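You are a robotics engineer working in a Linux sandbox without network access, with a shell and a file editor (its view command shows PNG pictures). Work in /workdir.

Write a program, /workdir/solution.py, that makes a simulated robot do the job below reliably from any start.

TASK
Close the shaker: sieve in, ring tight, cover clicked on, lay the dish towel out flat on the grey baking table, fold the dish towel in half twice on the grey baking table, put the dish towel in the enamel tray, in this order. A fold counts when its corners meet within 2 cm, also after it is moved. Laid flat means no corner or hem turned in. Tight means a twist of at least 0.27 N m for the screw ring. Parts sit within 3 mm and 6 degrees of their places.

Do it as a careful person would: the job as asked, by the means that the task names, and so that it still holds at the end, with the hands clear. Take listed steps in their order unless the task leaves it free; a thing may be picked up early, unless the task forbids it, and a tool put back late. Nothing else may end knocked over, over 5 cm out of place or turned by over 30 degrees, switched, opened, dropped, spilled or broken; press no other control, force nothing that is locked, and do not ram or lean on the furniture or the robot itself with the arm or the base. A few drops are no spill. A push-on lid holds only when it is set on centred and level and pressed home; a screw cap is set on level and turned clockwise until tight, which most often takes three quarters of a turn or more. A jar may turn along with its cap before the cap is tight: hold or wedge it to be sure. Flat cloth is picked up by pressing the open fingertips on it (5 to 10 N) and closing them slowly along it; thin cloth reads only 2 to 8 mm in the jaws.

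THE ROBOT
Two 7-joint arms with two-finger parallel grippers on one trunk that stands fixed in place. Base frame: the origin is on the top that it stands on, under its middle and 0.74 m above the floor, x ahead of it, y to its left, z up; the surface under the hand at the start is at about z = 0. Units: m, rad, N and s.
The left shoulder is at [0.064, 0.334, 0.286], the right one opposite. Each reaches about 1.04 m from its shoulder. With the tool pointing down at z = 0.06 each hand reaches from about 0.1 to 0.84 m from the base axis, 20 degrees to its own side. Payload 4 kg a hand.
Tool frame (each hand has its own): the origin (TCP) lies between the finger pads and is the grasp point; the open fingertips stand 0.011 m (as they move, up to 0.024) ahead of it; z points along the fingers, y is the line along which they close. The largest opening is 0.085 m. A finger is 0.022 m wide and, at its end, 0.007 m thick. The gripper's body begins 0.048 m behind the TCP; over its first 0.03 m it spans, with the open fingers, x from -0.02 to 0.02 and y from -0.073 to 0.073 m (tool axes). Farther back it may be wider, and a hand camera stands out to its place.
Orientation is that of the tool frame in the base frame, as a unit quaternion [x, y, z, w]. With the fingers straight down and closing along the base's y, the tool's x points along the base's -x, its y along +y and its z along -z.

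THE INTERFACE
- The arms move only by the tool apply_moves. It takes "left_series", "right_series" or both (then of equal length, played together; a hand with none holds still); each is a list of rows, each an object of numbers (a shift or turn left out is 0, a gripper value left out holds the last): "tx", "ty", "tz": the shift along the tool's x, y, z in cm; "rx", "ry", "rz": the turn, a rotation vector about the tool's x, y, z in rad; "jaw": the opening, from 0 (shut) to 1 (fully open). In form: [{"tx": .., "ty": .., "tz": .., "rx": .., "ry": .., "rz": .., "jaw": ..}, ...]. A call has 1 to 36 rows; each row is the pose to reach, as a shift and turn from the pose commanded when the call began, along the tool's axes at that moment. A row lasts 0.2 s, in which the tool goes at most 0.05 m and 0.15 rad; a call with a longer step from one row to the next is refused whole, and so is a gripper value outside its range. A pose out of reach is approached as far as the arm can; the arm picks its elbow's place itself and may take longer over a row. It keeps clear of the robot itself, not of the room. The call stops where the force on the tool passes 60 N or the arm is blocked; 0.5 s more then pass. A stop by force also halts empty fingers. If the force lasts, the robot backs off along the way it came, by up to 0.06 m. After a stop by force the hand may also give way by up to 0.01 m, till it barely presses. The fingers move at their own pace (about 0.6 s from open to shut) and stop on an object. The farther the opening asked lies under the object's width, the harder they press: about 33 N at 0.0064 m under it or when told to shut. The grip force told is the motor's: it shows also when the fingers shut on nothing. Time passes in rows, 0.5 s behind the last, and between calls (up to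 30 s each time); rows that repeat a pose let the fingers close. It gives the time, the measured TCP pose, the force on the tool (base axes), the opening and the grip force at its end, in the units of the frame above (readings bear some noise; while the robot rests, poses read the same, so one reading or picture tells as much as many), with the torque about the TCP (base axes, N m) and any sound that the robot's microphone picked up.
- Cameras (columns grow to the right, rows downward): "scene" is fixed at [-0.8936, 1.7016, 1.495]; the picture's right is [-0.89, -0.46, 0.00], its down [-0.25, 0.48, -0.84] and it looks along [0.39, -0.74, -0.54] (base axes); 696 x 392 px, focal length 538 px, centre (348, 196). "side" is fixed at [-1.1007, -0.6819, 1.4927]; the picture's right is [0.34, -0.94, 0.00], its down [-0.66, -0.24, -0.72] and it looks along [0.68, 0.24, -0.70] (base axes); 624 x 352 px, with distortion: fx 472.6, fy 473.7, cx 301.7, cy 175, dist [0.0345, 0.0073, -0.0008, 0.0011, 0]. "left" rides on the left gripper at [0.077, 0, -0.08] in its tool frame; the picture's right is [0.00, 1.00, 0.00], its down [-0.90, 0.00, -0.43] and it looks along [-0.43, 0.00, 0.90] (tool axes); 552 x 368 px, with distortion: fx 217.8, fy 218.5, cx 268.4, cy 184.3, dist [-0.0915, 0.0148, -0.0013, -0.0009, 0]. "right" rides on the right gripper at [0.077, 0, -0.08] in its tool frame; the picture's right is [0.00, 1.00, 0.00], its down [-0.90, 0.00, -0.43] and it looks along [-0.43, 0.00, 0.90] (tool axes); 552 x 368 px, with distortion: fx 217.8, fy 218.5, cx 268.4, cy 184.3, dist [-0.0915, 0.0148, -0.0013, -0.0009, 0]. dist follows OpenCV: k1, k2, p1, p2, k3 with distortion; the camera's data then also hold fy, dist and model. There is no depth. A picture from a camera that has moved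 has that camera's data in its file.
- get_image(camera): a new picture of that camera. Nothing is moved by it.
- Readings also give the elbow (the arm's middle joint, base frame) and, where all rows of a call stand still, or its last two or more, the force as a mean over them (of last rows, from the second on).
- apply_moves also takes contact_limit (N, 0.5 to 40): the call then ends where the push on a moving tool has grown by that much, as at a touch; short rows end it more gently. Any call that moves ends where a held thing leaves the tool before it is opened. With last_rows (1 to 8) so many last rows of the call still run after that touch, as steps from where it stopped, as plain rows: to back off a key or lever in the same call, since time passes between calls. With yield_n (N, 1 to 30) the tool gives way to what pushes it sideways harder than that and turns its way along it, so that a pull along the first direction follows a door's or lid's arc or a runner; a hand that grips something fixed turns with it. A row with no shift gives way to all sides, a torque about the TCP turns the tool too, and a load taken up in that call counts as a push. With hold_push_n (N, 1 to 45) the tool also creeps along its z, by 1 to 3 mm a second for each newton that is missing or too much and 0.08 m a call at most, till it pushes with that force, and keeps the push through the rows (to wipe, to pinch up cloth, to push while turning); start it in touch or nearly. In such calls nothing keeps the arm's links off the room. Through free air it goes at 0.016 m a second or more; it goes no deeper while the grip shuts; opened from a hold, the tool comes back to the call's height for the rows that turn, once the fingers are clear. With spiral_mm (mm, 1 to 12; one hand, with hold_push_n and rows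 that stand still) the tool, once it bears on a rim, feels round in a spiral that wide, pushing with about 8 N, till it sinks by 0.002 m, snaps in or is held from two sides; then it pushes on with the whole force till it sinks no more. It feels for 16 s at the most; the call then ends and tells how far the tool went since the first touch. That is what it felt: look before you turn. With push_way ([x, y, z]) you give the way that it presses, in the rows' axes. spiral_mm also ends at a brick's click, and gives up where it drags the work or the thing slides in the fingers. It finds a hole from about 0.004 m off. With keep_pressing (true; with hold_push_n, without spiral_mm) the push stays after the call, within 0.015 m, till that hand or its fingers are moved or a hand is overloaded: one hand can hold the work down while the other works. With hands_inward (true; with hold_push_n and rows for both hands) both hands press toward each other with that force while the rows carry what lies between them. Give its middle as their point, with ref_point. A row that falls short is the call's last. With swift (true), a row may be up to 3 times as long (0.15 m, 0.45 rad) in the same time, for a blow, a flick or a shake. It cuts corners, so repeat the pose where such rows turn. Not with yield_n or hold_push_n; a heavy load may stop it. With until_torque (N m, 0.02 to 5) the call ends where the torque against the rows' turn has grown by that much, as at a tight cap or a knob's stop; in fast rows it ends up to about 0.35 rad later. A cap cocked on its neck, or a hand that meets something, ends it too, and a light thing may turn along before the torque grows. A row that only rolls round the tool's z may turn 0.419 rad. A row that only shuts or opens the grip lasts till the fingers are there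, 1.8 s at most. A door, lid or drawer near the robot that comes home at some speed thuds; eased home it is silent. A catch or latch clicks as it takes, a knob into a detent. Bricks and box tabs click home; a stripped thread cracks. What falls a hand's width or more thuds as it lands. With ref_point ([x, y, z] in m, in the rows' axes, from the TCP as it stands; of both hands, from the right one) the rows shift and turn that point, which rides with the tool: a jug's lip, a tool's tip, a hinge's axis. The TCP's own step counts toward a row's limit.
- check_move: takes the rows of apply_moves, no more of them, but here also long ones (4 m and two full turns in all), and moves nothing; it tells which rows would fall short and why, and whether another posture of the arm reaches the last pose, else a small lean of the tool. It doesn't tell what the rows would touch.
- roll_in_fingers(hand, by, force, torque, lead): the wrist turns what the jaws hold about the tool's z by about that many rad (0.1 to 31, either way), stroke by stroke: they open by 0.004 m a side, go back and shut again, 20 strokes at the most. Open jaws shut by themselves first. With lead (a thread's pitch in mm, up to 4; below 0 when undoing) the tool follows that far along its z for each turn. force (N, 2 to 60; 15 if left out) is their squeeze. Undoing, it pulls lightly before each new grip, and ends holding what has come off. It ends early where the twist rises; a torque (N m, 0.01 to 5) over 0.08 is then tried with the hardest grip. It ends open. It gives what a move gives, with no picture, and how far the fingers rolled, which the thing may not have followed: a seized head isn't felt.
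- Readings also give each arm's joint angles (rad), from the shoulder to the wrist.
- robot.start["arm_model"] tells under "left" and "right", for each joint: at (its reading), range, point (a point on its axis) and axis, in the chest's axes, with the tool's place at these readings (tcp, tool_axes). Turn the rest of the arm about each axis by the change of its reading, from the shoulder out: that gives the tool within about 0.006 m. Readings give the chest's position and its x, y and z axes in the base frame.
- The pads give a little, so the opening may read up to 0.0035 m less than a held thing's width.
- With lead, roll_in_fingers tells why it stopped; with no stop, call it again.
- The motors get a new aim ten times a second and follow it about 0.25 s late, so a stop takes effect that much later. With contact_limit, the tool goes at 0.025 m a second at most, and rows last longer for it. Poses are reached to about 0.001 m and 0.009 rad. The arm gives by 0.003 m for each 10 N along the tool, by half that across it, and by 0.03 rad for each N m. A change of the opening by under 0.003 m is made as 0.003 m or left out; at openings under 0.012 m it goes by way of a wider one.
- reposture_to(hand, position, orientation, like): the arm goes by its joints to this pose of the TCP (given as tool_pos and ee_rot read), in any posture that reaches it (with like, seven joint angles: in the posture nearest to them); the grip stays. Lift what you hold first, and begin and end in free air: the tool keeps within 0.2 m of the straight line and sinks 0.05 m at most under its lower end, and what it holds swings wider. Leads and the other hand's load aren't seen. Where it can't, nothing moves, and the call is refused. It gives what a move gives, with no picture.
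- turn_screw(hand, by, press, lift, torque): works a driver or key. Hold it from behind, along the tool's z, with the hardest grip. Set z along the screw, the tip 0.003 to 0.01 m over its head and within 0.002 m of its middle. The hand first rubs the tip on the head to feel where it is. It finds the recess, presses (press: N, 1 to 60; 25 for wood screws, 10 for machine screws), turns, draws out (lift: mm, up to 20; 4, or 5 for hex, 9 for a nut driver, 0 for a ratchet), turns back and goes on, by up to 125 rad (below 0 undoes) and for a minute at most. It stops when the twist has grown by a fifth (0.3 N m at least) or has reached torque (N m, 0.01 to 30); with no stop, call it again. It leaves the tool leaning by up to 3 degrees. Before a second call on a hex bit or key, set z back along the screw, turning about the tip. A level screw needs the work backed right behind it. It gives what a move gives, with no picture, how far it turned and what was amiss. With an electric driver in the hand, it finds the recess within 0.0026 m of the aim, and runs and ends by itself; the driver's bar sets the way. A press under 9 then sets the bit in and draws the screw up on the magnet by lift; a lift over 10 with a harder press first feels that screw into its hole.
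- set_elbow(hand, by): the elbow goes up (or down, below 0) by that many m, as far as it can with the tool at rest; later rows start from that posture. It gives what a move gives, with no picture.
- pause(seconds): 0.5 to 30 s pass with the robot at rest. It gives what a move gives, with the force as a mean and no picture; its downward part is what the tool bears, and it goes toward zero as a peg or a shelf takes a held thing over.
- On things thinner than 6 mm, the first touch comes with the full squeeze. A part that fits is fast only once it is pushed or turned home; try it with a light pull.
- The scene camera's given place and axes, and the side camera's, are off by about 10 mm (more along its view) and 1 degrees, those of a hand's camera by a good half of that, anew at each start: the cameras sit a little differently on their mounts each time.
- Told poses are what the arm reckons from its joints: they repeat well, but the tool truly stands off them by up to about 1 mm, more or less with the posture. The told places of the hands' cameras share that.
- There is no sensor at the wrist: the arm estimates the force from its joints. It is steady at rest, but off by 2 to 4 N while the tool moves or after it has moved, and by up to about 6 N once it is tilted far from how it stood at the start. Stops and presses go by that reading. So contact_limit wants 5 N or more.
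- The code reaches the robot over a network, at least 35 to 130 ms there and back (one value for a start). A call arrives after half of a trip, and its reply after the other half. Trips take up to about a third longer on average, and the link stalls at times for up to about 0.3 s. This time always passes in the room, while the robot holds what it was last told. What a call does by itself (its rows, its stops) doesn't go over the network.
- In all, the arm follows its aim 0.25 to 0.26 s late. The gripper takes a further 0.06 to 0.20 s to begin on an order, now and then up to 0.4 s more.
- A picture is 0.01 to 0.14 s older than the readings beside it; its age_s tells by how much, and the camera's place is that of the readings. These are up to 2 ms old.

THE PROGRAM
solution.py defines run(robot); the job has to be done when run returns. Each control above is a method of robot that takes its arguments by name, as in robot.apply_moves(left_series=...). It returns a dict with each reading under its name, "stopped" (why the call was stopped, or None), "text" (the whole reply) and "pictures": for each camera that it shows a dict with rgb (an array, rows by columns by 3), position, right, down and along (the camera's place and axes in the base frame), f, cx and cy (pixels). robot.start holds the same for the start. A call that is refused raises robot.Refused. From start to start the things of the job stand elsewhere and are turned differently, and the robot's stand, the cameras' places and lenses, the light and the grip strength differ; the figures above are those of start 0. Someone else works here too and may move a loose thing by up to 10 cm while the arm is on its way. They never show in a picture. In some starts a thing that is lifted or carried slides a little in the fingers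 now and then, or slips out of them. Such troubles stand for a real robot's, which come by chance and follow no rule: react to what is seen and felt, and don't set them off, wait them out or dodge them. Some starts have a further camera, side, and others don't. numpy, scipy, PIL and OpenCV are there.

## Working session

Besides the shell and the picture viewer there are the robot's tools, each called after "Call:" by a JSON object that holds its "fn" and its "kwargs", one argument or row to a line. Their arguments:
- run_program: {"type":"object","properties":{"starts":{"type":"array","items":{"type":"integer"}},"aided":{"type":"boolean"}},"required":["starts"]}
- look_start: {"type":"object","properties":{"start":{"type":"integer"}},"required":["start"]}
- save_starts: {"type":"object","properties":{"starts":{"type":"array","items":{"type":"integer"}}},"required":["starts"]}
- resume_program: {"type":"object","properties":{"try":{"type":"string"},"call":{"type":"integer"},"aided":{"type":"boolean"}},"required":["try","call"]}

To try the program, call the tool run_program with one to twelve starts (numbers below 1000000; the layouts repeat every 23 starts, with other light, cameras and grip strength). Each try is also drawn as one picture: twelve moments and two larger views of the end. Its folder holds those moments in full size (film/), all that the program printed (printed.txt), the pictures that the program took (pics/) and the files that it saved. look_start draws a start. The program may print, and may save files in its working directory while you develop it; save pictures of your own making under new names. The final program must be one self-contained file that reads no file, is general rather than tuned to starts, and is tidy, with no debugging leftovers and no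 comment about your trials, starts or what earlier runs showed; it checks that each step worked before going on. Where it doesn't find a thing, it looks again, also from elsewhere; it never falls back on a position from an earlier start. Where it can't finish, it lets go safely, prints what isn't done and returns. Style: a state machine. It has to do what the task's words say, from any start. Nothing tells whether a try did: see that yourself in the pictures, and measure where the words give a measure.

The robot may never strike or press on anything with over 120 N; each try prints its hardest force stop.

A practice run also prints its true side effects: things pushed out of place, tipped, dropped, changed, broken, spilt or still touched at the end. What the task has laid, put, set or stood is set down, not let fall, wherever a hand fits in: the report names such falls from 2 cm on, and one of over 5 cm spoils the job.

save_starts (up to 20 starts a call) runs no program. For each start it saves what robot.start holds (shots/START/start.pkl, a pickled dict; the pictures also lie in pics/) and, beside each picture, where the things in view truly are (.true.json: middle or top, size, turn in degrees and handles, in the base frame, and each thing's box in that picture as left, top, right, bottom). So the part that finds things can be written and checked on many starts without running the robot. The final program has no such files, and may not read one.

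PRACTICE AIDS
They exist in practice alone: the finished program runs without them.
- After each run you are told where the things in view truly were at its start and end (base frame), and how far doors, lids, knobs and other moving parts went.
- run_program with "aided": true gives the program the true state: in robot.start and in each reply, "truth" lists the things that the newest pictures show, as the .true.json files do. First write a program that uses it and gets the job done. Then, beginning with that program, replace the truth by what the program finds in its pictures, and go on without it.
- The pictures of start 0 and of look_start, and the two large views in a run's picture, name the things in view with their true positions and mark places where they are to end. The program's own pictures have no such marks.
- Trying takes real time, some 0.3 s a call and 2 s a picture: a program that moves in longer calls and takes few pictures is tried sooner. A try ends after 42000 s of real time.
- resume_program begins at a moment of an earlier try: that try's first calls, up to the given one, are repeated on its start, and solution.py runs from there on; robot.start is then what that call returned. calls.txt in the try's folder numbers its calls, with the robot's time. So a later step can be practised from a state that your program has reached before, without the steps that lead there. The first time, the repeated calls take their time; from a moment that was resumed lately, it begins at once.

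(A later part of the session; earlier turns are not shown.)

Call:
{"fn": "run_program", "kwargs": {
  "starts": [200,201,202,203,204,205,206,207,208,209,210,211],
  "aided": true
}}

```text
start 200: the program ran to its end; ended at 605 s after 384 calls; force stops 0; side effects: none; picture: runs/140_start200/film.png
truly, at the start (base frame, m): sieve top middle [0.13, 0.218, 0.022], turned 110.0 degrees; screw ring middle [0.012, 0.205, 0.019], turned -106.0 degrees; dust cover middle [0.262, 0.214, 0.016], turned 15.0 degrees; dish towel middle [0.158, -0.199, 0.024], its own corners [[0.228, -0.318, 0.001], [0.122, -0.197, 0.001], [0.014, -0.17, 0.001], [0.248, -0.248, 0.044]], 18% lying open; grey baking table top [0.33, -0.23, 0.0], turned 90.0 degrees; towel tray top [0.158, -0.66, 0.004], turned -68.0 degrees; shaker can middle [0.195, 0.125, 0.055], turned -90.0 degrees
truly, at the end (base frame, m): sieve top middle [0.13, 0.218, 0.022], turned 110.0 degrees; screw ring middle [0.012, 0.205, 0.019], turned -106.0 degrees; dust cover middle [0.262, 0.214, 0.016], turned 15.0 degrees; dish towel middle [0.472, 0.002, 0.001], its own corners [[0.636, 0.257, 0.004], [0.644, -0.231, 0.001], [0.31, -0.249, 0.001], [0.313, 0.222, 0.001]], 99% lying open; grey baking table top [0.33, -0.23, 0.0], turned 90.0 degrees; towel tray top [0.158, -0.66, 0.004], turned -68.0 degrees; shaker can middle [0.195, 0.125, 0.055], turned -90.0 degrees; small drying board middle [0.135, 0.16, 0.006], turned -90.0 degrees; pink mailer middle [0.315, -0.21, -0.356], turned -90.0 degrees; pink mailer back wall middle [0.418, -0.21, -0.356], turned to -0.0 degrees (shut 90.0, open 0.0); pink mailer front wall middle [0.212, -0.21, -0.356], turned to 0.0 degrees (shut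 90.0, open 0.0); enamel tray middle [0.158, -0.66, 0.014], turned -68.0 degrees
truly, parts that move: pink mailer front wall turns from 90 (shut) to 0 (open) degrees: 0 at the start, 0 to 0 on the way, 0 at the end; pink mailer back wall turns from 90 (shut) to 0 (open) degrees: -0 at the start, -0 to -0 on the way, -0 at the end; pink mailer left front ear turns from 90 (shut) to 0 (open) degrees: -0 at the start, -0 to -0 on the way, -0 at the end; pink mailer lid turns from 90 (shut) to 0 (open) degrees: -0 at the start, -0 to -0 on the way, -0 at the end; pink mailer left lid wing turns from 90 (shut) to 0 (open) degrees: 0 at the start, 0 to 0 on the way, 0 at the end; pink mailer tuck flap turns from 90 (shut) to 0 (open) degrees: -0 at the start, -0 to -0 on the way, -0 at the end; pink mailer left inner wall turns from 90 (shut) to 0 (open) degrees: 0 at the start, 0 to 0 on the way, 0 at the end; pink mailer left outer wall turns from 90 (shut) to 0 (open) degrees: 0 at the start, 0 to 0 on the way, 0 at the end
second fold, at 263 s: the towel's edge is not in view
second fold, at 266 s: the towel's edge is not in view
second fold, at 269 s: the towel's edge is not in view
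second fold, at 272 s: the towel's edge is not in view
second fold, at 274 s: the towel's edge is not in view
second fold, at 277 s: the towel's edge is not in view

start 201: the program ran to its end; ended at 635 s after 440 calls; force stops 0; side effects: none; picture: runs/140_start201/film.png
truly, at the start (base frame, m): sieve top middle [0.241, 0.22, 0.022], turned 167.0 degrees; screw ring middle [0.113, 0.213, 0.02], turned -166.0 degrees; dust cover middle [0.096, 0.129, 0.019], turned 103.0 degrees; dish towel middle [0.151, -0.221, 0.029], its own corners [[0.255, -0.288, 0.001], [0.116, -0.236, 0.001], [0.011, -0.237, 0.001], [0.252, -0.252, 0.048]], 16% lying open; grey baking table top [0.33, -0.23, 0.0], turned 90.0 degrees; towel tray top [0.176, -0.661, 0.004], turned -65.0 degrees; enamel tray middle [0.176, -0.661, 0.014], turned -65.0 degrees
truly, at the end (base frame, m): sieve top middle [0.241, 0.22, 0.022], turned 167.0 degrees; screw ring middle [0.113, 0.213, 0.02], turned -166.0 degrees; dust cover middle [0.096, 0.129, 0.019], turned 103.0 degrees; dish towel middle [0.479, -0.001, 0.001], its own corners [[0.311, -0.241, 0.002], [0.311, 0.247, 0.005], [0.647, 0.241, 0.011], [0.649, -0.244, 0.005]], 100% lying open; grey baking table top [0.33, -0.23, 0.0], turned 90.0 degrees; towel tray top [0.176, -0.661, 0.004], turned -65.0 degrees; shaker can middle [0.195, 0.125, 0.055], turned -90.0 degrees; small drying board middle [0.135, 0.16, 0.006], turned -90.0 degrees; pink mailer middle [0.315, -0.21, -0.356], turned -90.0 degrees; pink mailer back wall middle [0.418, -0.21, -0.356], turned to -0.0 degrees (shut 90.0, open 0.0); pink mailer front wall middle [0.212, -0.21, -0.356], turned to 0.0 degrees (shut 90.0, open 0.0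); enamel tray middle [0.176, -0.661, 0.014], turned -65.0 degrees
truly, parts that move: pink mailer front wall turns from 90 (shut) to 0 (open) degrees: 0 at the start, 0 to 0 on the way, 0 at the end; pink mailer back wall turns from 90 (shut) to 0 (open) degrees: -0 at the start, -0 to -0 on the way, -0 at the end; pink mailer left front ear turns from 90 (shut) to 0 (open) degrees: -0 at the start, -0 to -0 on the way, -0 at the end; pink mailer left outer wall turns from 90 (shut) to 0 (open) degrees: 0 at the start, 0 to 0 on the way, 0 at the end; pink mailer left back ear turns from 90 (shut) to 0 (open) degrees: 0 at the start, 0 to 0 on the way, 0 at the end; pink mailer lid turns from 90 (shut) to 0 (open) degrees: -0 at the start, -0 to -0 on the way, -0 at the end; pink mailer left lid wing turns from 90 (shut) to 0 (open) degrees: 0 at the start, 0 to 0 on the way, 0 at the end; pink mailer left inner wall turns from 90 (shut) to 0 (open) degrees: 0 at the start, 0 to 0 on the way, 0 at the end
first fold, at 277 s: a pose was out of reach
inspect half, at 283 s: the corners do not meet
first fold, at 336 s: a pose was out of reach
inspect half, at 342 s: the corners do not meet
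first fold, at 417 s: a pose was out of reach
inspect half, at 423 s: the corners do not meet
first fold, at 491 s: a pose was out of reach
inspect half, at 496 s: the corners do not meet
spread, at 550 s: the right fingers did not get the right layers (0.0 mm)

start 202: the program ran to its end; ended at 699 s after 460 calls; force stops 0; side effects: none; picture: runs/140_start202/film.png
truly, at the start (base frame, m): sieve top middle [0.242, 0.208, 0.022], turned -134.0 degrees; screw ring middle [0.008, 0.197, 0.018], turned 20.0 degrees; dust cover middle [0.1, 0.191, 0.019], turned 166.0 degrees; dish towel middle [0.236, -0.25, 0.028], its own corners [[0.321, -0.333, 0.001], [0.207, -0.238, 0.001], [0.109, -0.24, 0.001], [0.331, -0.29, 0.032]], 14% lying open; grey baking table top [0.33, -0.23, 0.0], turned 90.0 degrees; towel tray top [0.133, -0.56, 0.004], turned -91.0 degrees; enamel tray middle [0.133, -0.56, 0.014], turned -91.0 degrees
truly, at the end (base frame, m): sieve top middle [0.242, 0.208, 0.022], turned -134.0 degrees; screw ring middle [0.008, 0.197, 0.018], turned 20.0 degrees; dust cover middle [0.1, 0.191, 0.019], turned 166.0 degrees; dish towel middle [0.152, -0.579, 0.008], its own corners [[0.218, -0.503, 0.009], [0.285, -0.527, 0.013], [0.274, -0.524, 0.019], [0.214, -0.504, 0.01]], 26% lying open; grey baking table top [0.33, -0.23, 0.0], turned 90.0 degrees; towel tray top [0.133, -0.56, 0.004], turned -91.0 degrees; enamel tray middle [0.133, -0.56, 0.014], turned -91.0 degrees; shaker can middle [0.195, 0.125, 0.055], turned -90.0 degrees; small drying board middle [0.135, 0.16, 0.006], turned -90.0 degrees
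truly, parts that move: pink mailer right front ear turns from 90 (shut) to 0 (open) degrees: -0 at the start, -0 to -0 on the way, -0 at the end; pink mailer front wall turns from 90 (shut) to 0 (open) degrees: 0 at the start, 0 to 0 on the way, 0 at the end; pink mailer left front ear turns from 90 (shut) to 0 (open) degrees: -0 at the start, -0 to -0 on the way, -0 at the end
spread, at 204 s: the left fingers did not get the right layers (0.0 mm)

start 203: the program ran to its end; ended at 612 s after 449 calls; force stops 0; side effects: none; picture: runs/140_start203/film.png
truly, at the start (base frame, m): sieve top middle [0.217, 0.224, 0.022], turned -157.0 degrees; screw ring middle [0.032, 0.219, 0.02], turned 65.0 degrees; dust cover middle [0.122, 0.115, 0.019], turned -5.0 degrees; dish towel middle [0.122, -0.193, 0.03], its own corners [[0.192, -0.29, 0.001], [0.091, -0.173, 0.001], [-0.004, -0.155, 0.001], [0.176, -0.261, 0.035]], 14% lying open; grey baking table top [0.33, -0.23, 0.0], turned 90.0 degrees; towel tray top [0.115, -0.653, 0.004], turned -89.0 degrees; shaker can middle [0.195, 0.125, 0.055], turned -90.0 degrees
truly, at the end (base frame, m): sieve top middle [0.217, 0.224, 0.022], turned -157.0 degrees; screw ring middle [0.032, 0.219, 0.02], turned 65.0 degrees; dust cover middle [0.122, 0.115, 0.019], turned -5.0 degrees; dish towel middle [0.475, 0.002, 0.001], its own corners [[0.644, -0.249, 0.001], [0.643, 0.245, 0.001], [0.306, 0.247, 0.001], [0.324, -0.221, 0.023]], 100% lying open; grey baking table top [0.33, -0.23, 0.0], turned 90.0 degrees; towel tray top [0.115, -0.653, 0.004], turned -89.0 degrees; shaker can middle [0.195, 0.125, 0.055], turned -90.0 degrees; small drying board middle [0.135, 0.16, 0.006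], turned -90.0 degrees
spread, at 116 s: the left fingers did not get the right layers (8.6 mm)
first fold, at 226 s: a pose was out of reach
inspect half, at 231 s: the corners do not meet
first fold, at 284 s: a pose was out of reach
inspect half, at 289 s: the corners do not meet
first fold, at 373 s: a pose was out of reach
inspect half, at 383 s: the corners do not meet
first fold, at 452 s: a pose was out of reach
inspect half, at 457 s: the corners do not meet
first fold, at 492 s: a pose was out of reach
inspect half, at 497 s: the corners do not meet
first fold, at 559 s: a pose was out of reach
inspect half, at 564 s: the corners do not meet

start 204: the program ran to its end; ended at 607 s after 458 calls; force stops 0; side effects: none; picture: runs/140_start204/film.png
truly, at the start (base frame, m): sieve top middle [0.19, 0.212, 0.022], turned -90.0 degrees; screw ring middle [0.034, 0.197, 0.02], turned 20.0 degrees; dust cover middle [0.263, 0.199, 0.016], turned 64.0 degrees; dish towel middle [0.23, -0.211, 0.029], its own corners [[0.331, -0.274, 0.001], [0.193, -0.222, 0.001], [0.074, -0.234, 0.001], [0.334, -0.224, 0.05]], 16% lying open; grey baking table top [0.33, -0.23, 0.0], turned 90.0 degrees
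truly, at the end (base frame, m): sieve top middle [0.19, 0.212, 0.022], turned -90.0 degrees; screw ring middle [0.034, 0.197, 0.02], turned 20.0 degrees; dust cover middle [0.263, 0.199, 0.016], turned 65.0 degrees; dish towel middle [0.475, 0.099, 0.003], its own corners [[0.321, 0.219, 0.031], [0.305, 0.212, 0.01], [0.648, 0.215, 0.001], [0.64, 0.207, 0.018]], 50% lying open; grey baking table top [0.33, -0.23, 0.0], turned 90.0 degrees; shaker can middle [0.195, 0.125, 0.055], turned -90.0 degrees; small drying board middle [0.135, 0.16, 0.006], turned -90.0 degrees
truly, parts that move: pink mailer back wall turns from 90 (shut) to 0 (open) degrees: -0 at the start, -0 to -0 on the way, -0 at the end; pink mailer right back ear turns from 90 (shut) to 0 (open) degrees: 0 at the start, 0 to 0 on the way, 0 at the end; pink mailer right outer wall turns from 90 (shut) to 0 (open) degrees: -0 at the start, -0 to -0 on the way, -0 at the end; pink mailer front wall turns from 90 (shut) to 0 (open) degrees: 0 at the start, 0 to 0 on the way, 0 at the end; pink mailer lid turns from 90 (shut) to 0 (open) degrees: -0 at the start, -0 to -0 on the way, -0 at the end; pink mailer left outer wall turns from 90 (shut) to 0 (open) degrees: 0 at the start, 0 to 0 on the way, 0 at the end; pink mailer right front ear turns from 90 (shut) to 0 (open) degrees: -0 at the start, -0 to -0 on the way, -0 at the end; pink mailer right lid wing turns from 90 (shut) to 0 (open) degrees: 0 at the start, 0 to 0 on the way, 0 at the end
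first fold, at 243 s: a pose was out of reach
inspect half, at 249 s: the corners do not meet
second fold, at 560 s: the towel's edge is not in view
second fold, at 562 s: the towel's edge is not in view
second fold, at 565 s: the towel's edge is not in view
second fold, at 568 s: the towel's edge is not in view
second fold, at 571 s: the towel's edge is not in view
second fold, at 574 s: the towel's edge is not in view
second fold, at 577 s: the towel's edge is not in view
second fold, at 580 s: the towel's edge is not in view
second fold, at 582 s: the towel's edge is not in view
second fold, at 585 s: the towel's edge is not in view
second fold, at 588 s: the towel's edge is not in view
second fold, at 591 s: the towel's edge is not in view
second fold, at 594 s: the towel's edge is not in view
second fold, at 597 s: the towel's edge is not in view
second fold, at 600 s: the towel's edge is not in view
second fold, at 604 s: the towel's edge is not in view
Not done: second fold, towel in the tray

start 205: the program ran to its end; ended at 617 s after 402 calls; force stops 0; side effects: none; picture: runs/140_start205/film.png
truly, at the start (base frame, m): sieve top middle [0.265, 0.21, 0.018], turned 12.0 degrees; screw ring middle [0.094, 0.227, 0.02], turned -133.0 degrees; dust cover middle [0.1, 0.054, 0.016], turned -85.0 degrees; dish towel middle [0.18, -0.188, 0.027], its own corners [[0.28, -0.267, 0.001], [0.147, -0.192, 0.001], [0.008, -0.181, 0.008], [0.27, -0.231, 0.032]], 16% lying open; grey baking table top [0.33, -0.23, 0.0], turned 90.0 degrees; towel tray top [0.182, -0.64, 0.004], turned -63.0 degrees; enamel tray middle [0.182, -0.64, 0.014], turned -63.0 degrees
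truly, at the end (base frame, m): sieve top middle [0.227, 0.257, 0.022], turned 41.0 degrees; screw ring middle [0.074, 0.227, 0.02], turned -128.0 degrees; dust cover middle [0.095, 0.048, 0.014], turned -74.0 degrees; dish towel middle [0.465, 0.016, 0.001], its own corners [[0.65, -0.219, 0.001], [0.607, 0.266, 0.001], [0.28, 0.248, 0.012], [0.312, -0.239, 0.001]], 98% lying open; grey baking table top [0.33, -0.23, 0.0], turned 90.0 degrees; shaker can middle [0.182, 0.133, 0.055], turned -85.0 degrees; small drying board middle [0.119, 0.163, 0.006], turned -85.0 degrees; pink mailer middle [0.315, -0.21, -0.356], turned -90.0 degrees; enamel tray middle [0.182, -0.64, 0.014], turned -63.0 degrees; pink mailer front wall middle [0.212, -0.21, -0.356], turned to 0.0 degrees (shut 90.0, open 0.0); pink mailer back wall middle [0.418, -0.21, -0.356], turned to -0.0 degrees (shut 90.0, open 0.0)
truly, parts that move: pink mailer front wall turns from 90 (shut) to 0 (open) degrees: 0 at the start, 0 to 0 on the way, 0 at the end; pink mailer back wall turns from 90 (shut) to 0 (open) degrees: -0 at the start, -0 to -0 on the way, -0 at the end; pink mailer left front ear turns from 90 (shut) to 0 (open) degrees: -0 at the start, -0 to -0 on the way, -0 at the end; pink mailer left outer wall turns from 90 (shut) to 0 (open) degrees: 0 at the start, 0 to 0 on the way, 0 at the end; pink mailer left back ear turns from 90 (shut) to 0 (open) degrees: 0 at the start, 0 to 0 on the way, 0 at the end; pink mailer lid turns from 90 (shut) to 0 (open) degrees: -0 at the start, -0 to -0 on the way, -0 at the end; pink mailer left inner wall turns from 90 (shut) to 0 (open) degrees: 0 at the start, 0 to 0 on the way, 0 at the end; pink mailer left lid wing turns from 90 (shut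) to 0 (open) degrees: 0 at the start, 0 to 0 on the way, 0 at the end
crease, at 216 s: the left fingers did not get the right layers (0.3 mm)
second fold, at 277 s: the towel's edge is not in view
inspect quarter, at 322 s: the corners do not meet
first fold, at 582 s: a pose was out of reach
inspect half, at 591 s: the corners do not meet

start 206: the program ran to its end; ended at 565 s after 377 calls; force stops 0; side effects: none; picture: runs/140_start206/film.png
truly, at the start (base frame, m): sieve top middle [0.19, 0.212, 0.022], turned -90.0 degrees; screw ring middle [0.006, 0.206, 0.017], turned -66.0 degrees; dust cover middle [0.117, 0.101, 0.019], turned 173.0 degrees; dish towel middle [0.222, -0.136, 0.025], its own corners [[0.293, -0.248, 0.001], [0.181, -0.148, 0.001], [0.095, -0.137, 0.011], [0.311, -0.154, 0.047]], 19% lying open; grey baking table top [0.33, -0.23, 0.0], turned 90.0 degrees; towel tray top [0.166, -0.661, 0.004], turned -89.0 degrees; enamel tray middle [0.166, -0.661, 0.014], turned -89.0 degrees; shaker can middle [0.195, 0.125, 0.055], turned -90.0 degrees
truly, at the end (base frame, m): sieve top middle [0.19, 0.212, 0.022], turned -90.0 degrees; screw ring middle [0.006, 0.206, 0.017], turned -66.0 degrees; dust cover middle [0.117, 0.101, 0.019], turned 173.0 degrees; dish towel middle [0.476, 0.103, 0.002], its own corners [[0.302, 0.21, 0.012], [0.3, 0.209, 0.002], [0.639, 0.228, 0.001], [0.628, 0.215, 0.027]], 51% lying open; grey baking table top [0.33, -0.23, 0.0], turned 90.0 degrees; towel tray top [0.166, -0.661, 0.004], turned -89.0 degrees; shaker can middle [0.195, 0.125, 0.055], turned -90.0 degrees; small drying board middle [0.135, 0.16, 0.006], turned -90.0 degrees
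truly, parts that move: pink mailer lid turns from 90 (shut) to 0 (open) degrees: -0 at the start, -0 to -0 on the way, -0 at the end; pink mailer tuck flap turns from 90 (shut) to 0 (open) degrees: -0 at the start, -0 to -0 on the way, -0 at the end
spread, at 331 s: the left fingers did not get the right layers (9.5 mm)
second fold, at 519 s: the towel's edge is not in view
second fold, at 523 s: the towel's edge is not in view
second fold, at 525 s: the towel's edge is not in view
second fold, at 528 s: the towel's edge is not in view
second fold, at 531 s: the towel's edge is not in view
second fold, at 534 s: the towel's edge is not in view
second fold, at 537 s: the towel's edge is not in view
second fold, at 540 s: the towel's edge is not in view
second fold, at 543 s: the towel's edge is not in view
second fold, at 545 s: the towel's edge is not in view
second fold, at 548 s: the towel's edge is not in view
second fold, at 550 s: the towel's edge is not in view
second fold, at 553 s: the towel's edge is not in view
second fold, at 556 s: the towel's edge is not in view
second fold, at 559 s: the towel's edge is not in view
second fold, at 562 s: the towel's edge is not in view
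Not done: second fold, towel in the tray

start 207: the program ran to its end; ended at 609 s after 370 calls; force stops 0; side effects: none; picture: runs/140_start207/film.png
truly, at the start (base frame, m): sieve top middle [0.218, 0.227, 0.022], turned -108.0 degrees; screw ring middle [0.04, 0.197, 0.02], turned 28.0 degrees; dust cover middle [0.08, 0.115, 0.019], turned -90.0 degrees; dish towel middle [0.241, -0.214, 0.027], its own corners [[0.339, -0.291, 0.001], [0.202, -0.223, 0.001], [0.114, -0.237, 0.003], [0.339, -0.244, 0.043]], 16% lying open; grey baking table top [0.33, -0.23, 0.0], turned 90.0 degrees; towel tray top [0.156, -0.574, 0.004], turned -103.0 degrees; enamel tray middle [0.156, -0.574, 0.014], turned -103.0 degrees
truly, at the end (base frame, m): sieve top middle [0.218, 0.227, 0.022], turned -108.0 degrees; screw ring middle [0.04, 0.197, 0.02], turned 28.0 degrees; dust cover middle [0.08, 0.115, 0.019], turned -90.0 degrees; dish towel middle [0.471, 0.008, 0.001], its own corners [[0.31, -0.237, 0.01], [0.308, 0.237, 0.012], [0.634, 0.252, 0.001], [0.624, -0.217, 0.001]], 99% lying open; grey baking table top [0.33, -0.23, 0.0], turned 90.0 degrees; towel tray top [0.156, -0.574, 0.004], turned -103.0 degrees; shaker can middle [0.195, 0.125, 0.055], turned -90.0 degrees; small drying board middle [0.135, 0.16, 0.006], turned -90.0 degrees; enamel tray middle [0.156, -0.574, 0.014], turned -103.0 degrees
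truly, parts that move: pink mailer right outer wall turns from 90 (shut) to 0 (open) degrees: -0 at the start, -0 to -0 on the way, -0 at the end; pink mailer right back ear turns from 90 (shut) to 0 (open) degrees: 0 at the start, 0 to 0 on the way, 0 at the end; pink mailer back wall turns from 90 (shut) to 0 (open) degrees: -0 at the start, -0 to -0 on the way, -0 at the end; pink mailer right front ear turns from 90 (shut) to 0 (open) degrees: -0 at the start, -0 to -0 on the way, -0 at the end; pink mailer front wall turns from 90 (shut) to 0 (open) degrees: 0 at the start, 0 to 0 on the way, 0 at the end; pink mailer right inner wall turns from 90 (shut) to 0 (open) degrees: 0 at the start, 0 to 0 on the way, 0 at the end; pink mailer right lid wing turns from 90 (shut) to 0 (open) degrees: 0 at the start, 0 to 0 on the way, 0 at the end; pink mailer lid turns from 90 (shut) to 0 (open) degrees: -0 at the start, -0 to -0 on the way, -0 at the end
first fold, at 274 s: a pose was out of reach
inspect half, at 285 s: the corners do not meet

start 208: the program ran to its end; ended at 658 s after 364 calls; force stops 0; side effects: none; picture: runs/140_start208/film.png
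truly, at the start (base frame, m): sieve top middle [0.254, 0.226, 0.022], turned 124.0 degrees; screw ring middle [0.042, 0.196, 0.02], turned 75.0 degrees; dust cover middle [0.105, 0.069, 0.019], turned 72.0 degrees; dish towel middle [0.198, -0.257, 0.027], its own corners [[0.27, -0.358, 0.001], [0.169, -0.237, 0.001], [0.075, -0.198, 0.001], [0.274, -0.304, 0.048]], 15% lying open; grey baking table top [0.33, -0.23, 0.0], turned 90.0 degrees; towel tray top [0.174, -0.555, 0.004], turned -91.0 degrees; enamel tray middle [0.174, -0.555, 0.014], turned -91.0 degrees; shaker can middle [0.195, 0.125, 0.055], turned -90.0 degrees
truly, at the end (base frame, m): sieve top middle [0.254, 0.226, 0.022], turned 124.0 degrees; screw ring middle [0.042, 0.196, 0.02], turned 75.0 degrees; dust cover middle [0.105, 0.069, 0.019], turned 72.0 degrees; dish towel middle [0.532, -0.008, 0.003], its own corners [[0.585, -0.307, 0.001], [0.388, 0.089, 0.009], [0.613, 0.283, 0.001], [0.436, -0.081, 0.003]], 58% lying open; grey baking table top [0.33, -0.23, 0.0], turned 90.0 degrees; towel tray top [0.174, -0.555, 0.004], turned -91.0 degrees; shaker can middle [0.195, 0.125, 0.055], turned -90.0 degrees
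truly, parts that move: pink mailer right outer wall turns from 90 (shut) to 0 (open) degrees: -0 at the start, -0 to -0 on the way, -0 at the end; pink mailer right front ear turns from 90 (shut) to 0 (open) degrees: -0 at the start, -0 to -0 on the way, -0 at the end; pink mailer right inner wall turns from 90 (shut) to 0 (open) degrees: 0 at the start, 0 to 0 on the way, 0 at the end; pink mailer front wall turns from 90 (shut) to 0 (open) degrees: 0 at the start, 0 to 0 on the way, 0 at the end; pink mailer back wall turns from 90 (shut) to 0 (open) degrees: -0 at the start, -0 to -0 on the way, -0 at the end; pink mailer lid turns from 90 (shut) to 0 (open) degrees: -0 at the start, -0 to -0 on the way, -0 at the end; pink mailer left lid wing turns from 90 (shut) to 0 (open) degrees: 0 at the start, 0 to 0 on the way, 0 at the end; pink mailer left back ear turns from 90 (shut) to 0 (open) degrees: 0 at the start, 0 to 0 on the way, 0 at the end
untangle, at 86 s: stopped in row 15 (left hand): the held thing left the tool; the commanded pose is now the measured one

start 209: the program ran to its end; ended at 602 s after 376 calls; force stops 0; side effects: none; picture: runs/140_start209/film.png
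truly, at the start (base frame, m): sieve top middle [0.165, 0.235, 0.022], turned -178.0 degrees; screw ring middle [0.239, 0.202, 0.02], turned -97.0 degrees; dust cover middle [0.033, 0.177, 0.019], turned 113.0 degrees; dish towel middle [0.242, -0.225, 0.029], its own corners [[0.319, -0.31, 0.001], [0.211, -0.21, 0.001], [0.09, -0.17, 0.001], [0.323, -0.282, 0.038]], 16% lying open; grey baking table top [0.33, -0.23, 0.0], turned 90.0 degrees; towel tray top [0.171, -0.57, 0.004], turned -112.0 degrees; enamel tray middle [0.171, -0.57, 0.014], turned -112.0 degrees; shaker can middle [0.195, 0.125, 0.055], turned -90.0 degrees
truly, at the end (base frame, m): sieve top middle [0.165, 0.235, 0.022], turned -178.0 degrees; screw ring middle [0.239, 0.202, 0.02], turned -97.0 degrees; dust cover middle [0.033, 0.177, 0.019], turned 113.0 degrees; dish towel middle [0.489, -0.002, 0.001], its own corners [[0.67, 0.229, 0.005], [0.65, -0.249, 0.009], [0.312, -0.242, 0.007], [0.334, 0.247, 0.009]], 100% lying open; grey baking table top [0.33, -0.23, 0.0], turned 90.0 degrees; towel tray top [0.171, -0.57, 0.004], turned -112.0 degrees; shaker can middle [0.195, 0.125, 0.055], turned -90.0 degrees; enamel tray middle [0.171, -0.57, 0.014], turned -112.0 degrees; small drying board middle [0.135, 0.16, 0.006], turned -90.0 degrees; pink mailer middle [0.315, -0.21, -0.356], turned -90.0 degrees; pink mailer back wall middle [0.418, -0.21, -0.356], turned to -0.0 degrees (shut 90.0, open 0.0); pink mailer front wall middle [0.212, -0.21, -0.356], turned to 0.0 degrees (shut 90.0, open 0.0); pink mailer left outer wall middle [0.315, -0.065, -0.356], turned to 0.0 degrees (shut 90.0, open 0.0)
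truly, parts that move: pink mailer right outer wall turns from 90 (shut) to 0 (open) degrees: -0 at the start, -0 to -0 on the way, -0 at the end; pink mailer back wall turns from 90 (shut) to 0 (open) degrees: -0 at the start, -0 to -0 on the way, -0 at the end; pink mailer right back ear turns from 90 (shut) to 0 (open) degrees: 0 at the start, 0 to 0 on the way, 0 at the end; pink mailer front wall turns from 90 (shut) to 0 (open) degrees: 0 at the start, 0 to 0 on the way, 0 at the end; pink mailer right lid wing turns from 90 (shut) to 0 (open) degrees: 0 at the start, 0 to 0 on the way, 0 at the end; pink mailer lid turns from 90 (shut) to 0 (open) degrees: -0 at the start, -0 to -0 on the way, -0 at the end; pink mailer left back ear turns from 90 (shut) to 0 (open) degrees: 0 at the start, 0 to 0 on the way, 0 at the end; pink mailer left inner wall turns from 90 (shut) to 0 (open) degrees: 0 at the start, 0 to 0 on the way, 0 at the end

start 210: the program ran to its end; ended at 604 s after 413 calls; force stops 0; side effects: none; picture: runs/140_start210/film.png
truly, at the start (base frame, m): sieve top middle [0.226, 0.212, 0.022], turned 130.0 degrees; dust cover middle [0.112, 0.088, 0.019], turned 70.0 degrees; dish towel middle [0.156, -0.186, 0.025], its own corners [[0.227, -0.292, 0.001], [0.125, -0.169, 0.001], [0.03, -0.14, 0.003], [0.232, -0.243, 0.026]], 15% lying open; grey baking table top [0.33, -0.23, 0.0], turned 90.0 degrees
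truly, at the end (base frame, m): sieve top middle [0.226, 0.212, 0.022], turned 130.0 degrees; screw ring middle [0.041, 0.22, 0.02], turned -144.0 degrees; dust cover middle [0.112, 0.088, 0.019], turned 70.0 degrees; dish towel middle [0.481, -0.005, 0.001], its own corners [[0.311, -0.249, 0.001], [0.326, 0.221, 0.001], [0.653, 0.237, 0.001], [0.636, -0.239, 0.013]], 99% lying open; grey baking table top [0.33, -0.23, 0.0], turned 90.0 degrees; towel tray top [0.129, -0.594, 0.004], turned -90.0 degrees; shaker can middle [0.195, 0.125, 0.055], turned -90.0 degrees; small drying board middle [0.135, 0.16, 0.006], turned -90.0 degrees
take out, at 404 s: the towel is not in view

start 211: the program ran to its end; ended at 717 s after 422 calls; force stops 0; side effects: none; picture: runs/140_start211/film.png
truly, at the start (base frame, m): sieve top middle [0.263, 0.229, 0.018], turned -85.0 degrees; screw ring middle [0.047, 0.229, 0.02], turned -90.0 degrees; dust cover middle [0.08, 0.115, 0.019], turned -90.0 degrees; dish towel middle [0.193, -0.237, 0.025], its own corners [[0.267, -0.345, 0.001], [0.157, -0.23, 0.001], [0.082, -0.209, 0.013], [0.257, -0.311, 0.041]], 16% lying open; grey baking table top [0.33, -0.23, 0.0], turned 90.0 degrees; towel tray top [0.133, -0.55, 0.004], turned -100.0 degrees; shaker can middle [0.195, 0.125, 0.055], turned -90.0 degrees
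truly, at the end (base frame, m): sieve top middle [0.263, 0.229, 0.018], turned -85.0 degrees; screw ring middle [0.047, 0.229, 0.02], turned -90.0 degrees; dust cover middle [0.08, 0.115, 0.019], turned -90.0 degrees; dish towel middle [0.486, 0.097, 0.003], its own corners [[0.663, 0.208, 0.018], [0.66, 0.206, 0.006], [0.317, 0.212, 0.001], [0.32, 0.219, 0.019]], 50% lying open; grey baking table top [0.33, -0.23, 0.0], turned 90.0 degrees; towel tray top [0.133, -0.55, 0.004], turned -100.0 degrees; shaker can middle [0.195, 0.125, 0.055], turned -90.0 degrees
truly, parts that move: pink mailer right outer wall turns from 90 (shut) to 0 (open) degrees: -0 at the start, -0 to -0 on the way, -0 at the end; pink mailer right front ear turns from 90 (shut) to 0 (open) degrees: -0 at the start, -0 to -0 on the way, -0 at the end; pink mailer right inner wall turns from 90 (shut) to 0 (open) degrees: 0 at the start, 0 to 0 on the way, 0 at the end; pink mailer front wall turns from 90 (shut) to 0 (open) degrees: 0 at the start, 0 to 0 on the way, 0 at the end; pink mailer left inner wall turns from 90 (shut) to 0 (open) degrees: 0 at the start, 0 to 0 on the way, 0 at the end; pink mailer left outer wall turns from 90 (shut) to 0 (open) degrees: 0 at the start, 0 to 0 on the way, 0 at the end; pink mailer left front ear turns from 90 (shut) to 0 (open) degrees: -0 at the start, -0 to -0 on the way, -0 at the end
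second fold, at 529 s: the left hand would come too near something
second fold, at 544 s: the left hand would come too near something
second fold, at 560 s: the left hand would come too near something
second fold, at 575 s: the left hand would come too near something
second fold, at 591 s: the left hand would come too near something
second fold, at 606 s: the left hand would come too near something
second fold, at 622 s: the left hand would come too near something
second fold, at 638 s: the left hand would come too near something
second fold, at 654 s: the left hand would come too near something
second fold, at 670 s: the left hand would come too near something
second fold, at 685 s: the left hand would come too near something
second fold, at 701 s: the left hand would come too near something
second fold, at 716 s: the left hand would come too near something
```

```bash
cd /workdir; for d in runs/140_*; do echo $d; grep -E "VARIANT|STATE|FAILED" $d/log.txt | sed -E 's/STATE //; s/ call [0-9]+ t / /; s/inspect corners [0-9.]+//; s/^inspect [0-9.]+$//' | grep -v '^$' | cut -c1-100 | tr '\n' ';' | cut -c1-1200; echo; done
```

```text
runs/140_start200
VARIANT 0.035 0.037;turn to towel 0.0;untangle 17.3;spread 69.5;spread 107.4;smooth 146.8;square up 175.2;crease 191.2;draw nearer 203.5;square up 212.8;first fold 227.9;inspect half 261.0;second fold 263.4;FAILED second fold the towel's edge is not in view;inspect half 264.8;second fold 266.1;FAILED second fold the towel's edge is not in view;inspect half 267.7;second fold 269.0;FAILED second fold the towel's edge is not in view;inspect half 270.4;second fold 271.6;FAILED second fold the towel's edge is not in view;inspect half 273.2;second fold 274.5;FAILED second fold the towel's edge is not in view;inspect half 275.9;second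 fold 277.2;FAILED second fold the towel's edge is not in view;inspect half 278.6;second fold 279.9;find tray 313.9;inspect quarter 317.4;put away 326.2;inspect tray 344.2;done;take out 354.1;spread 495.2;spread 535.1;smooth 572.3;

runs/140_start201
VARIANT 0.028 0.037;turn to towel 0.0;untangle 17.9;spread 104.0;smooth 138.9;draw nearer 185.8;spread 195.9;smooth 226.1;square up 243.2;crease 259.4;first fold 272.3;FAILED first fold a pose was out of reach;inspect half 277.4;FAILED inspect half the corners do not meet;smooth 286.2;square up 303.7;crease 319.5;first fold 332.3;FAILED first fold a pose was out of reach;inspect half 337.1;FAILED inspect half the corners do not meet;smooth 345.2;square up 366.6;crease 383.9;square up 397.4;first fold 414.0;FAILED first fold a pose was out of reach;inspect half 418.2;FAILED inspect half the corners do not meet;smooth 425.8;square up 442.8;square up 458.2;crease 474.9;first fold 487.9;FAILED first fold a pose was out of reach;inspect half 491.9;FAILED inspect half the corners do not meet;smooth 499.0;square up 516.4;spread 533.4;FAILED spread the right fingers did not get the right layers (0.0 mm);spread 555.1;smooth 592.2;

runs/140_start202
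VARIANT 0.035 0.025;turn to towel 0.0;untangle 27.3;spread 109.3;spread 147.1;spread 186.7;FAILED spread the left fingers did not get the right layers (0.0 mm);spread 208.4;smooth 239.9;spread 302.2;smooth 340.0;spread 399.4;smooth 433.9;spread 483.6;smooth 513.0;draw nearer 552.9;crease 563.4;first fold 578.4;inspect half 613.0;second fold 619.2;find tray 654.4;inspect quarter 658.0;put away 666.9;inspect tray 689.9;done;take out 698.9;

runs/140_start203
VARIANT 0.028 0.025;turn to towel 0.0;untangle 18.1;spread 98.9;FAILED spread the left fingers did not get the right layers (8.6 mm);spread 125.1;smooth 162.8;square up 193.9;crease 210.2;first fold 222.5;FAILED first fold a pose was out of reach;inspect half 226.5;FAILED inspect half the corners do not meet;smooth 233.5;square up 250.0;crease 266.1;first fold 278.4;FAILED first fold a pose was out of reach;inspect half 284.4;FAILED inspect half the corners do not meet;smooth 291.7;draw nearer 327.6;crease 337.6;square up 349.1;first fold 365.1;FAILED first fold a pose was out of reach;inspect half 374.1;FAILED inspect half the corners do not meet;smooth 385.7;square up 402.9;crease 418.3;square up 431.0;first fold 447.0;FAILED first fold a pose was out of reach;inspect half 452.9;FAILED inspect half the corners do not meet;smooth 460.1;crease 477.2;first fold 488.8;FAILED first fold a pose was out of reach;inspect half 492.9;FAILED inspect half the corners do not meet;smooth 499.9;square up 527.7;crease 544.5;first fold 556.1;FAILED first fold a pose was out of reach;inspect half 559.9;FAILED inspect half the corners do not meet;smooth 566.8;spread 583.7;

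runs/140_start204
VARIANT 0.035 0.037;turn to towel 0.0;untangle 17.6;spread 98.4;smooth 135.2;square up 210.2;crease 225.6;first fold 238.2;FAILED first fold a pose was out of reach;inspect half 244.7;FAILED inspect half the corners do not meet;smooth 252.0;square up 280.9;crease 296.2;square up 308.9;spread 325.7;smooth 362.2;spread 400.1;smooth 430.8;square up 493.5;crease 509.0;first fold 521.8;inspect half 557.3;second fold 559.5;FAILED second fold the towel's edge is not in view;inspect half 561.0;second fold 562.2;FAILED second fold the towel's edge is not in view;inspect half 563.7;second fold 565.0;FAILED second fold the towel's edge is not in view;inspect half 566.6;second fold 567.9;FAILED second fold the towel's edge is not in view;inspect half 569.6;second fold 570.9;FAILED second fold the towel's edge is not in view;inspect half 572.5;second fold 573.8;FAILED second fold the towel's edge is not in view;inspect half 575.3;second fold 576.6;FAILED second fold the towel's edge is not in view;inspect half 578.3;second fold 579.5;FAILED second fold the towel's edge is not in view;inspect half 581.2;second fold 582.5;FAILED second fold the towel's edge is not in view;inspect half 584.0;secon

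runs/140_start205
VARIANT 0.028 0.037;turn to towel 0.0;untangle 16.8;spread 96.9;spread 135.2;smooth 170.8;square up 188.4;crease 205.2;FAILED crease the left fingers did not get the right layers (0.3 mm);square up 220.3;first fold 236.8;inspect half 270.7;second fold 276.9;FAILED second fold the towel's edge is not in view;inspect half 278.6;second fold 279.8;find tray 312.4;inspect quarter 316.0;FAILED inspect quarter the corners do not meet;untangle 324.8;spread 412.3;spread 454.6;spread 481.1;smooth 511.5;crease 566.7;first fold 578.4;FAILED first fold a pose was out of reach;inspect half 582.4;FAILED inspect half the corners do not meet;smooth 593.6;

runs/140_start206
VARIANT 0.035 0.025;turn to towel 0.0;untangle 16.9;untangle 100.0;untangle 180.7;untangle 262.8;spread 316.8;FAILED spread the left fingers did not get the right layers (9.5 mm);spread 339.7;smooth 376.0;square up 413.2;square up 428.3;draw nearer 445.4;square up 454.8;crease 470.2;first fold 482.3;inspect half 517.0;second fold 519.4;FAILED second fold the towel's edge is not in view;inspect half 521.5;second fold 522.8;FAILED second fold the towel's edge is not in view;inspect half 524.2;second fold 525.4;FAILED second fold the towel's edge is not in view;inspect half 527.3;second fold 528.5;FAILED second fold the towel's edge is not in view;inspect half 530.1;second fold 531.4;FAILED second fold the towel's edge is not in view;inspect half 532.9;second fold 534.2;FAILED second fold the towel's edge is not in view;inspect half 535.6;second fold 536.8;FAILED second fold the towel's edge is not in view;inspect half 538.5;second fold 539.7;FAILED second fold the towel's edge is not in view;inspect half 541.3;second fold 542.6;FAILED second fold the towel's edge is not in view;inspect half 544.0;second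 fold 545.2;FAILED second fold the towel's edge is not in view;inspect half 546.6;

runs/140_start207
VARIANT 0.028 0.025;turn to towel 0.0;untangle 16.6;spread 68.0;smooth 102.0;square up 132.8;draw nearer 148.4;square up 158.5;spread 174.5;smooth 215.6;crease 245.5;first fold 257.7;FAILED first fold a pose was out of reach;inspect half 279.2;FAILED inspect half the corners do not meet;untangle 287.7;spread 376.5;spread 412.8;spread 443.7;spread 480.9;spread 516.0;spread 552.5;spread 586.5;

runs/140_start208
VARIANT 0.035 0.037;turn to towel 0.0;untangle 17.8;FAILED untangle stopped in row 15 (left hand): the held thing left the tool; the commanded pose is n;untangle 98.2;untangle 183.1;untangle 283.3;untangle 366.8;untangle 447.4;untangle 527.1;untangle 579.3;

runs/140_start209
VARIANT 0.028 0.037;turn to towel 0.0;untangle 17.1;spread 104.6;spread 135.3;smooth 172.3;draw nearer 219.9;square up 229.9;crease 245.1;square up 257.6;first fold 273.4;inspect half 304.0;second fold 306.5;find tray 343.9;inspect quarter 347.5;put away 356.5;inspect tray 379.2;done;take out 387.5;spread 467.7;spread 501.6;smooth 539.6;square up 591.0;

runs/140_start210
VARIANT 0.035 0.025;turn to towel 0.0;untangle 17.0;spread 65.6;smooth 100.2;spread 161.2;smooth 194.8;square up 230.0;crease 245.2;first fold 257.1;inspect half 291.4;second fold 297.2;find tray 331.0;inspect quarter 334.7;put away 344.0;inspect tray 362.5;done;take out 371.4;FAILED take out the towel is not in view;untangle 419.1;spread 491.1;smooth 527.1;spread 563.0;

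runs/140_start211
VARIANT 0.028 0.025;turn to towel 0.0;untangle 15.9;untangle 94.7;untangle 148.2;spread 230.3;spread 274.1;smooth 307.3;spread 375.6;smooth 405.9;square up 454.9;crease 470.9;first fold 483.7;inspect half 519.2;second fold 521.6;FAILED second fold the left hand would come too near something;inspect half 529.6;second fold 536.5;FAILED second fold the left hand would come too near something;inspect half 544.5;second fold 552.2;FAILED second fold the left hand would come too near something;inspect half 560.3;second fold 568.0;FAILED second fold the left hand would come too near something;inspect half 576.2;second fold 583.8;FAILED second fold the left hand would come too near something;inspect half 591.9;second fold 598.8;FAILED second fold the left hand would come too near something;inspect half 607.0;second fold 614.9;FAILED second fold the left hand would come too near something;inspect half 623.0;second fold 630.8;FAILED second fold the left hand would come too near something;inspect half 638.9;second fold 646.6;FAILED second fold the left hand would come too near something;inspect half 654.7;second fold 662.4;FAILED second fold the left hand would come too near something;inspect 
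```

```bash
cd /workdir; ls runs | tail -15; wc -l src/*.py; cat dev/l.sh; cat dev/t.py
```

```text
137_start211
138_start211
139_start211
140_start200
140_start201
140_start202
140_start203
140_start204
140_start205
140_start206
140_start207
140_start208
140_start209
140_start210
140_start211
   281 src/a_base.py
   160 src/b_view.py
   189 src/c_parts.py
   443 src/d_shaker.py
   252 src/e_sight.py
   576 src/f_towel.py
   222 src/z_main.py
  2123 total
d=${1:-$(ls -d runs/* | tail -1)}; echo $d; grep -v " pic " $d/log.txt | cut -c1-170 | grep -E "GAPS|STATE|FAILED|RECT|STAGG|INSIDE|SHIFT|BEND|g[1-9]|\|" | sed -E 's/apply //; s/ F\[[^]]*\]//g' | cut -c1-140
def run(robot):
    job=setup(robot); job.until=600
    n=start_no()
    Folding.DEPTH=(0.035,0.028)[n%2]; Folding.INSET=(0.037,0.025)[n//2%2]
    say('VARIANT',Folding.DEPTH,Folding.INSET)
    gap=job.folding.corner_gap
    job.folding.corner_gap=lambda *a: min(gap(*a),0.01)
    def again():
        job.inspect_tray(); say('STATE done'); return 'take out'
    job.states['inspect tray']=job.states['inspect tray']._replace(action=again)
    job.run('turn to towel')
```

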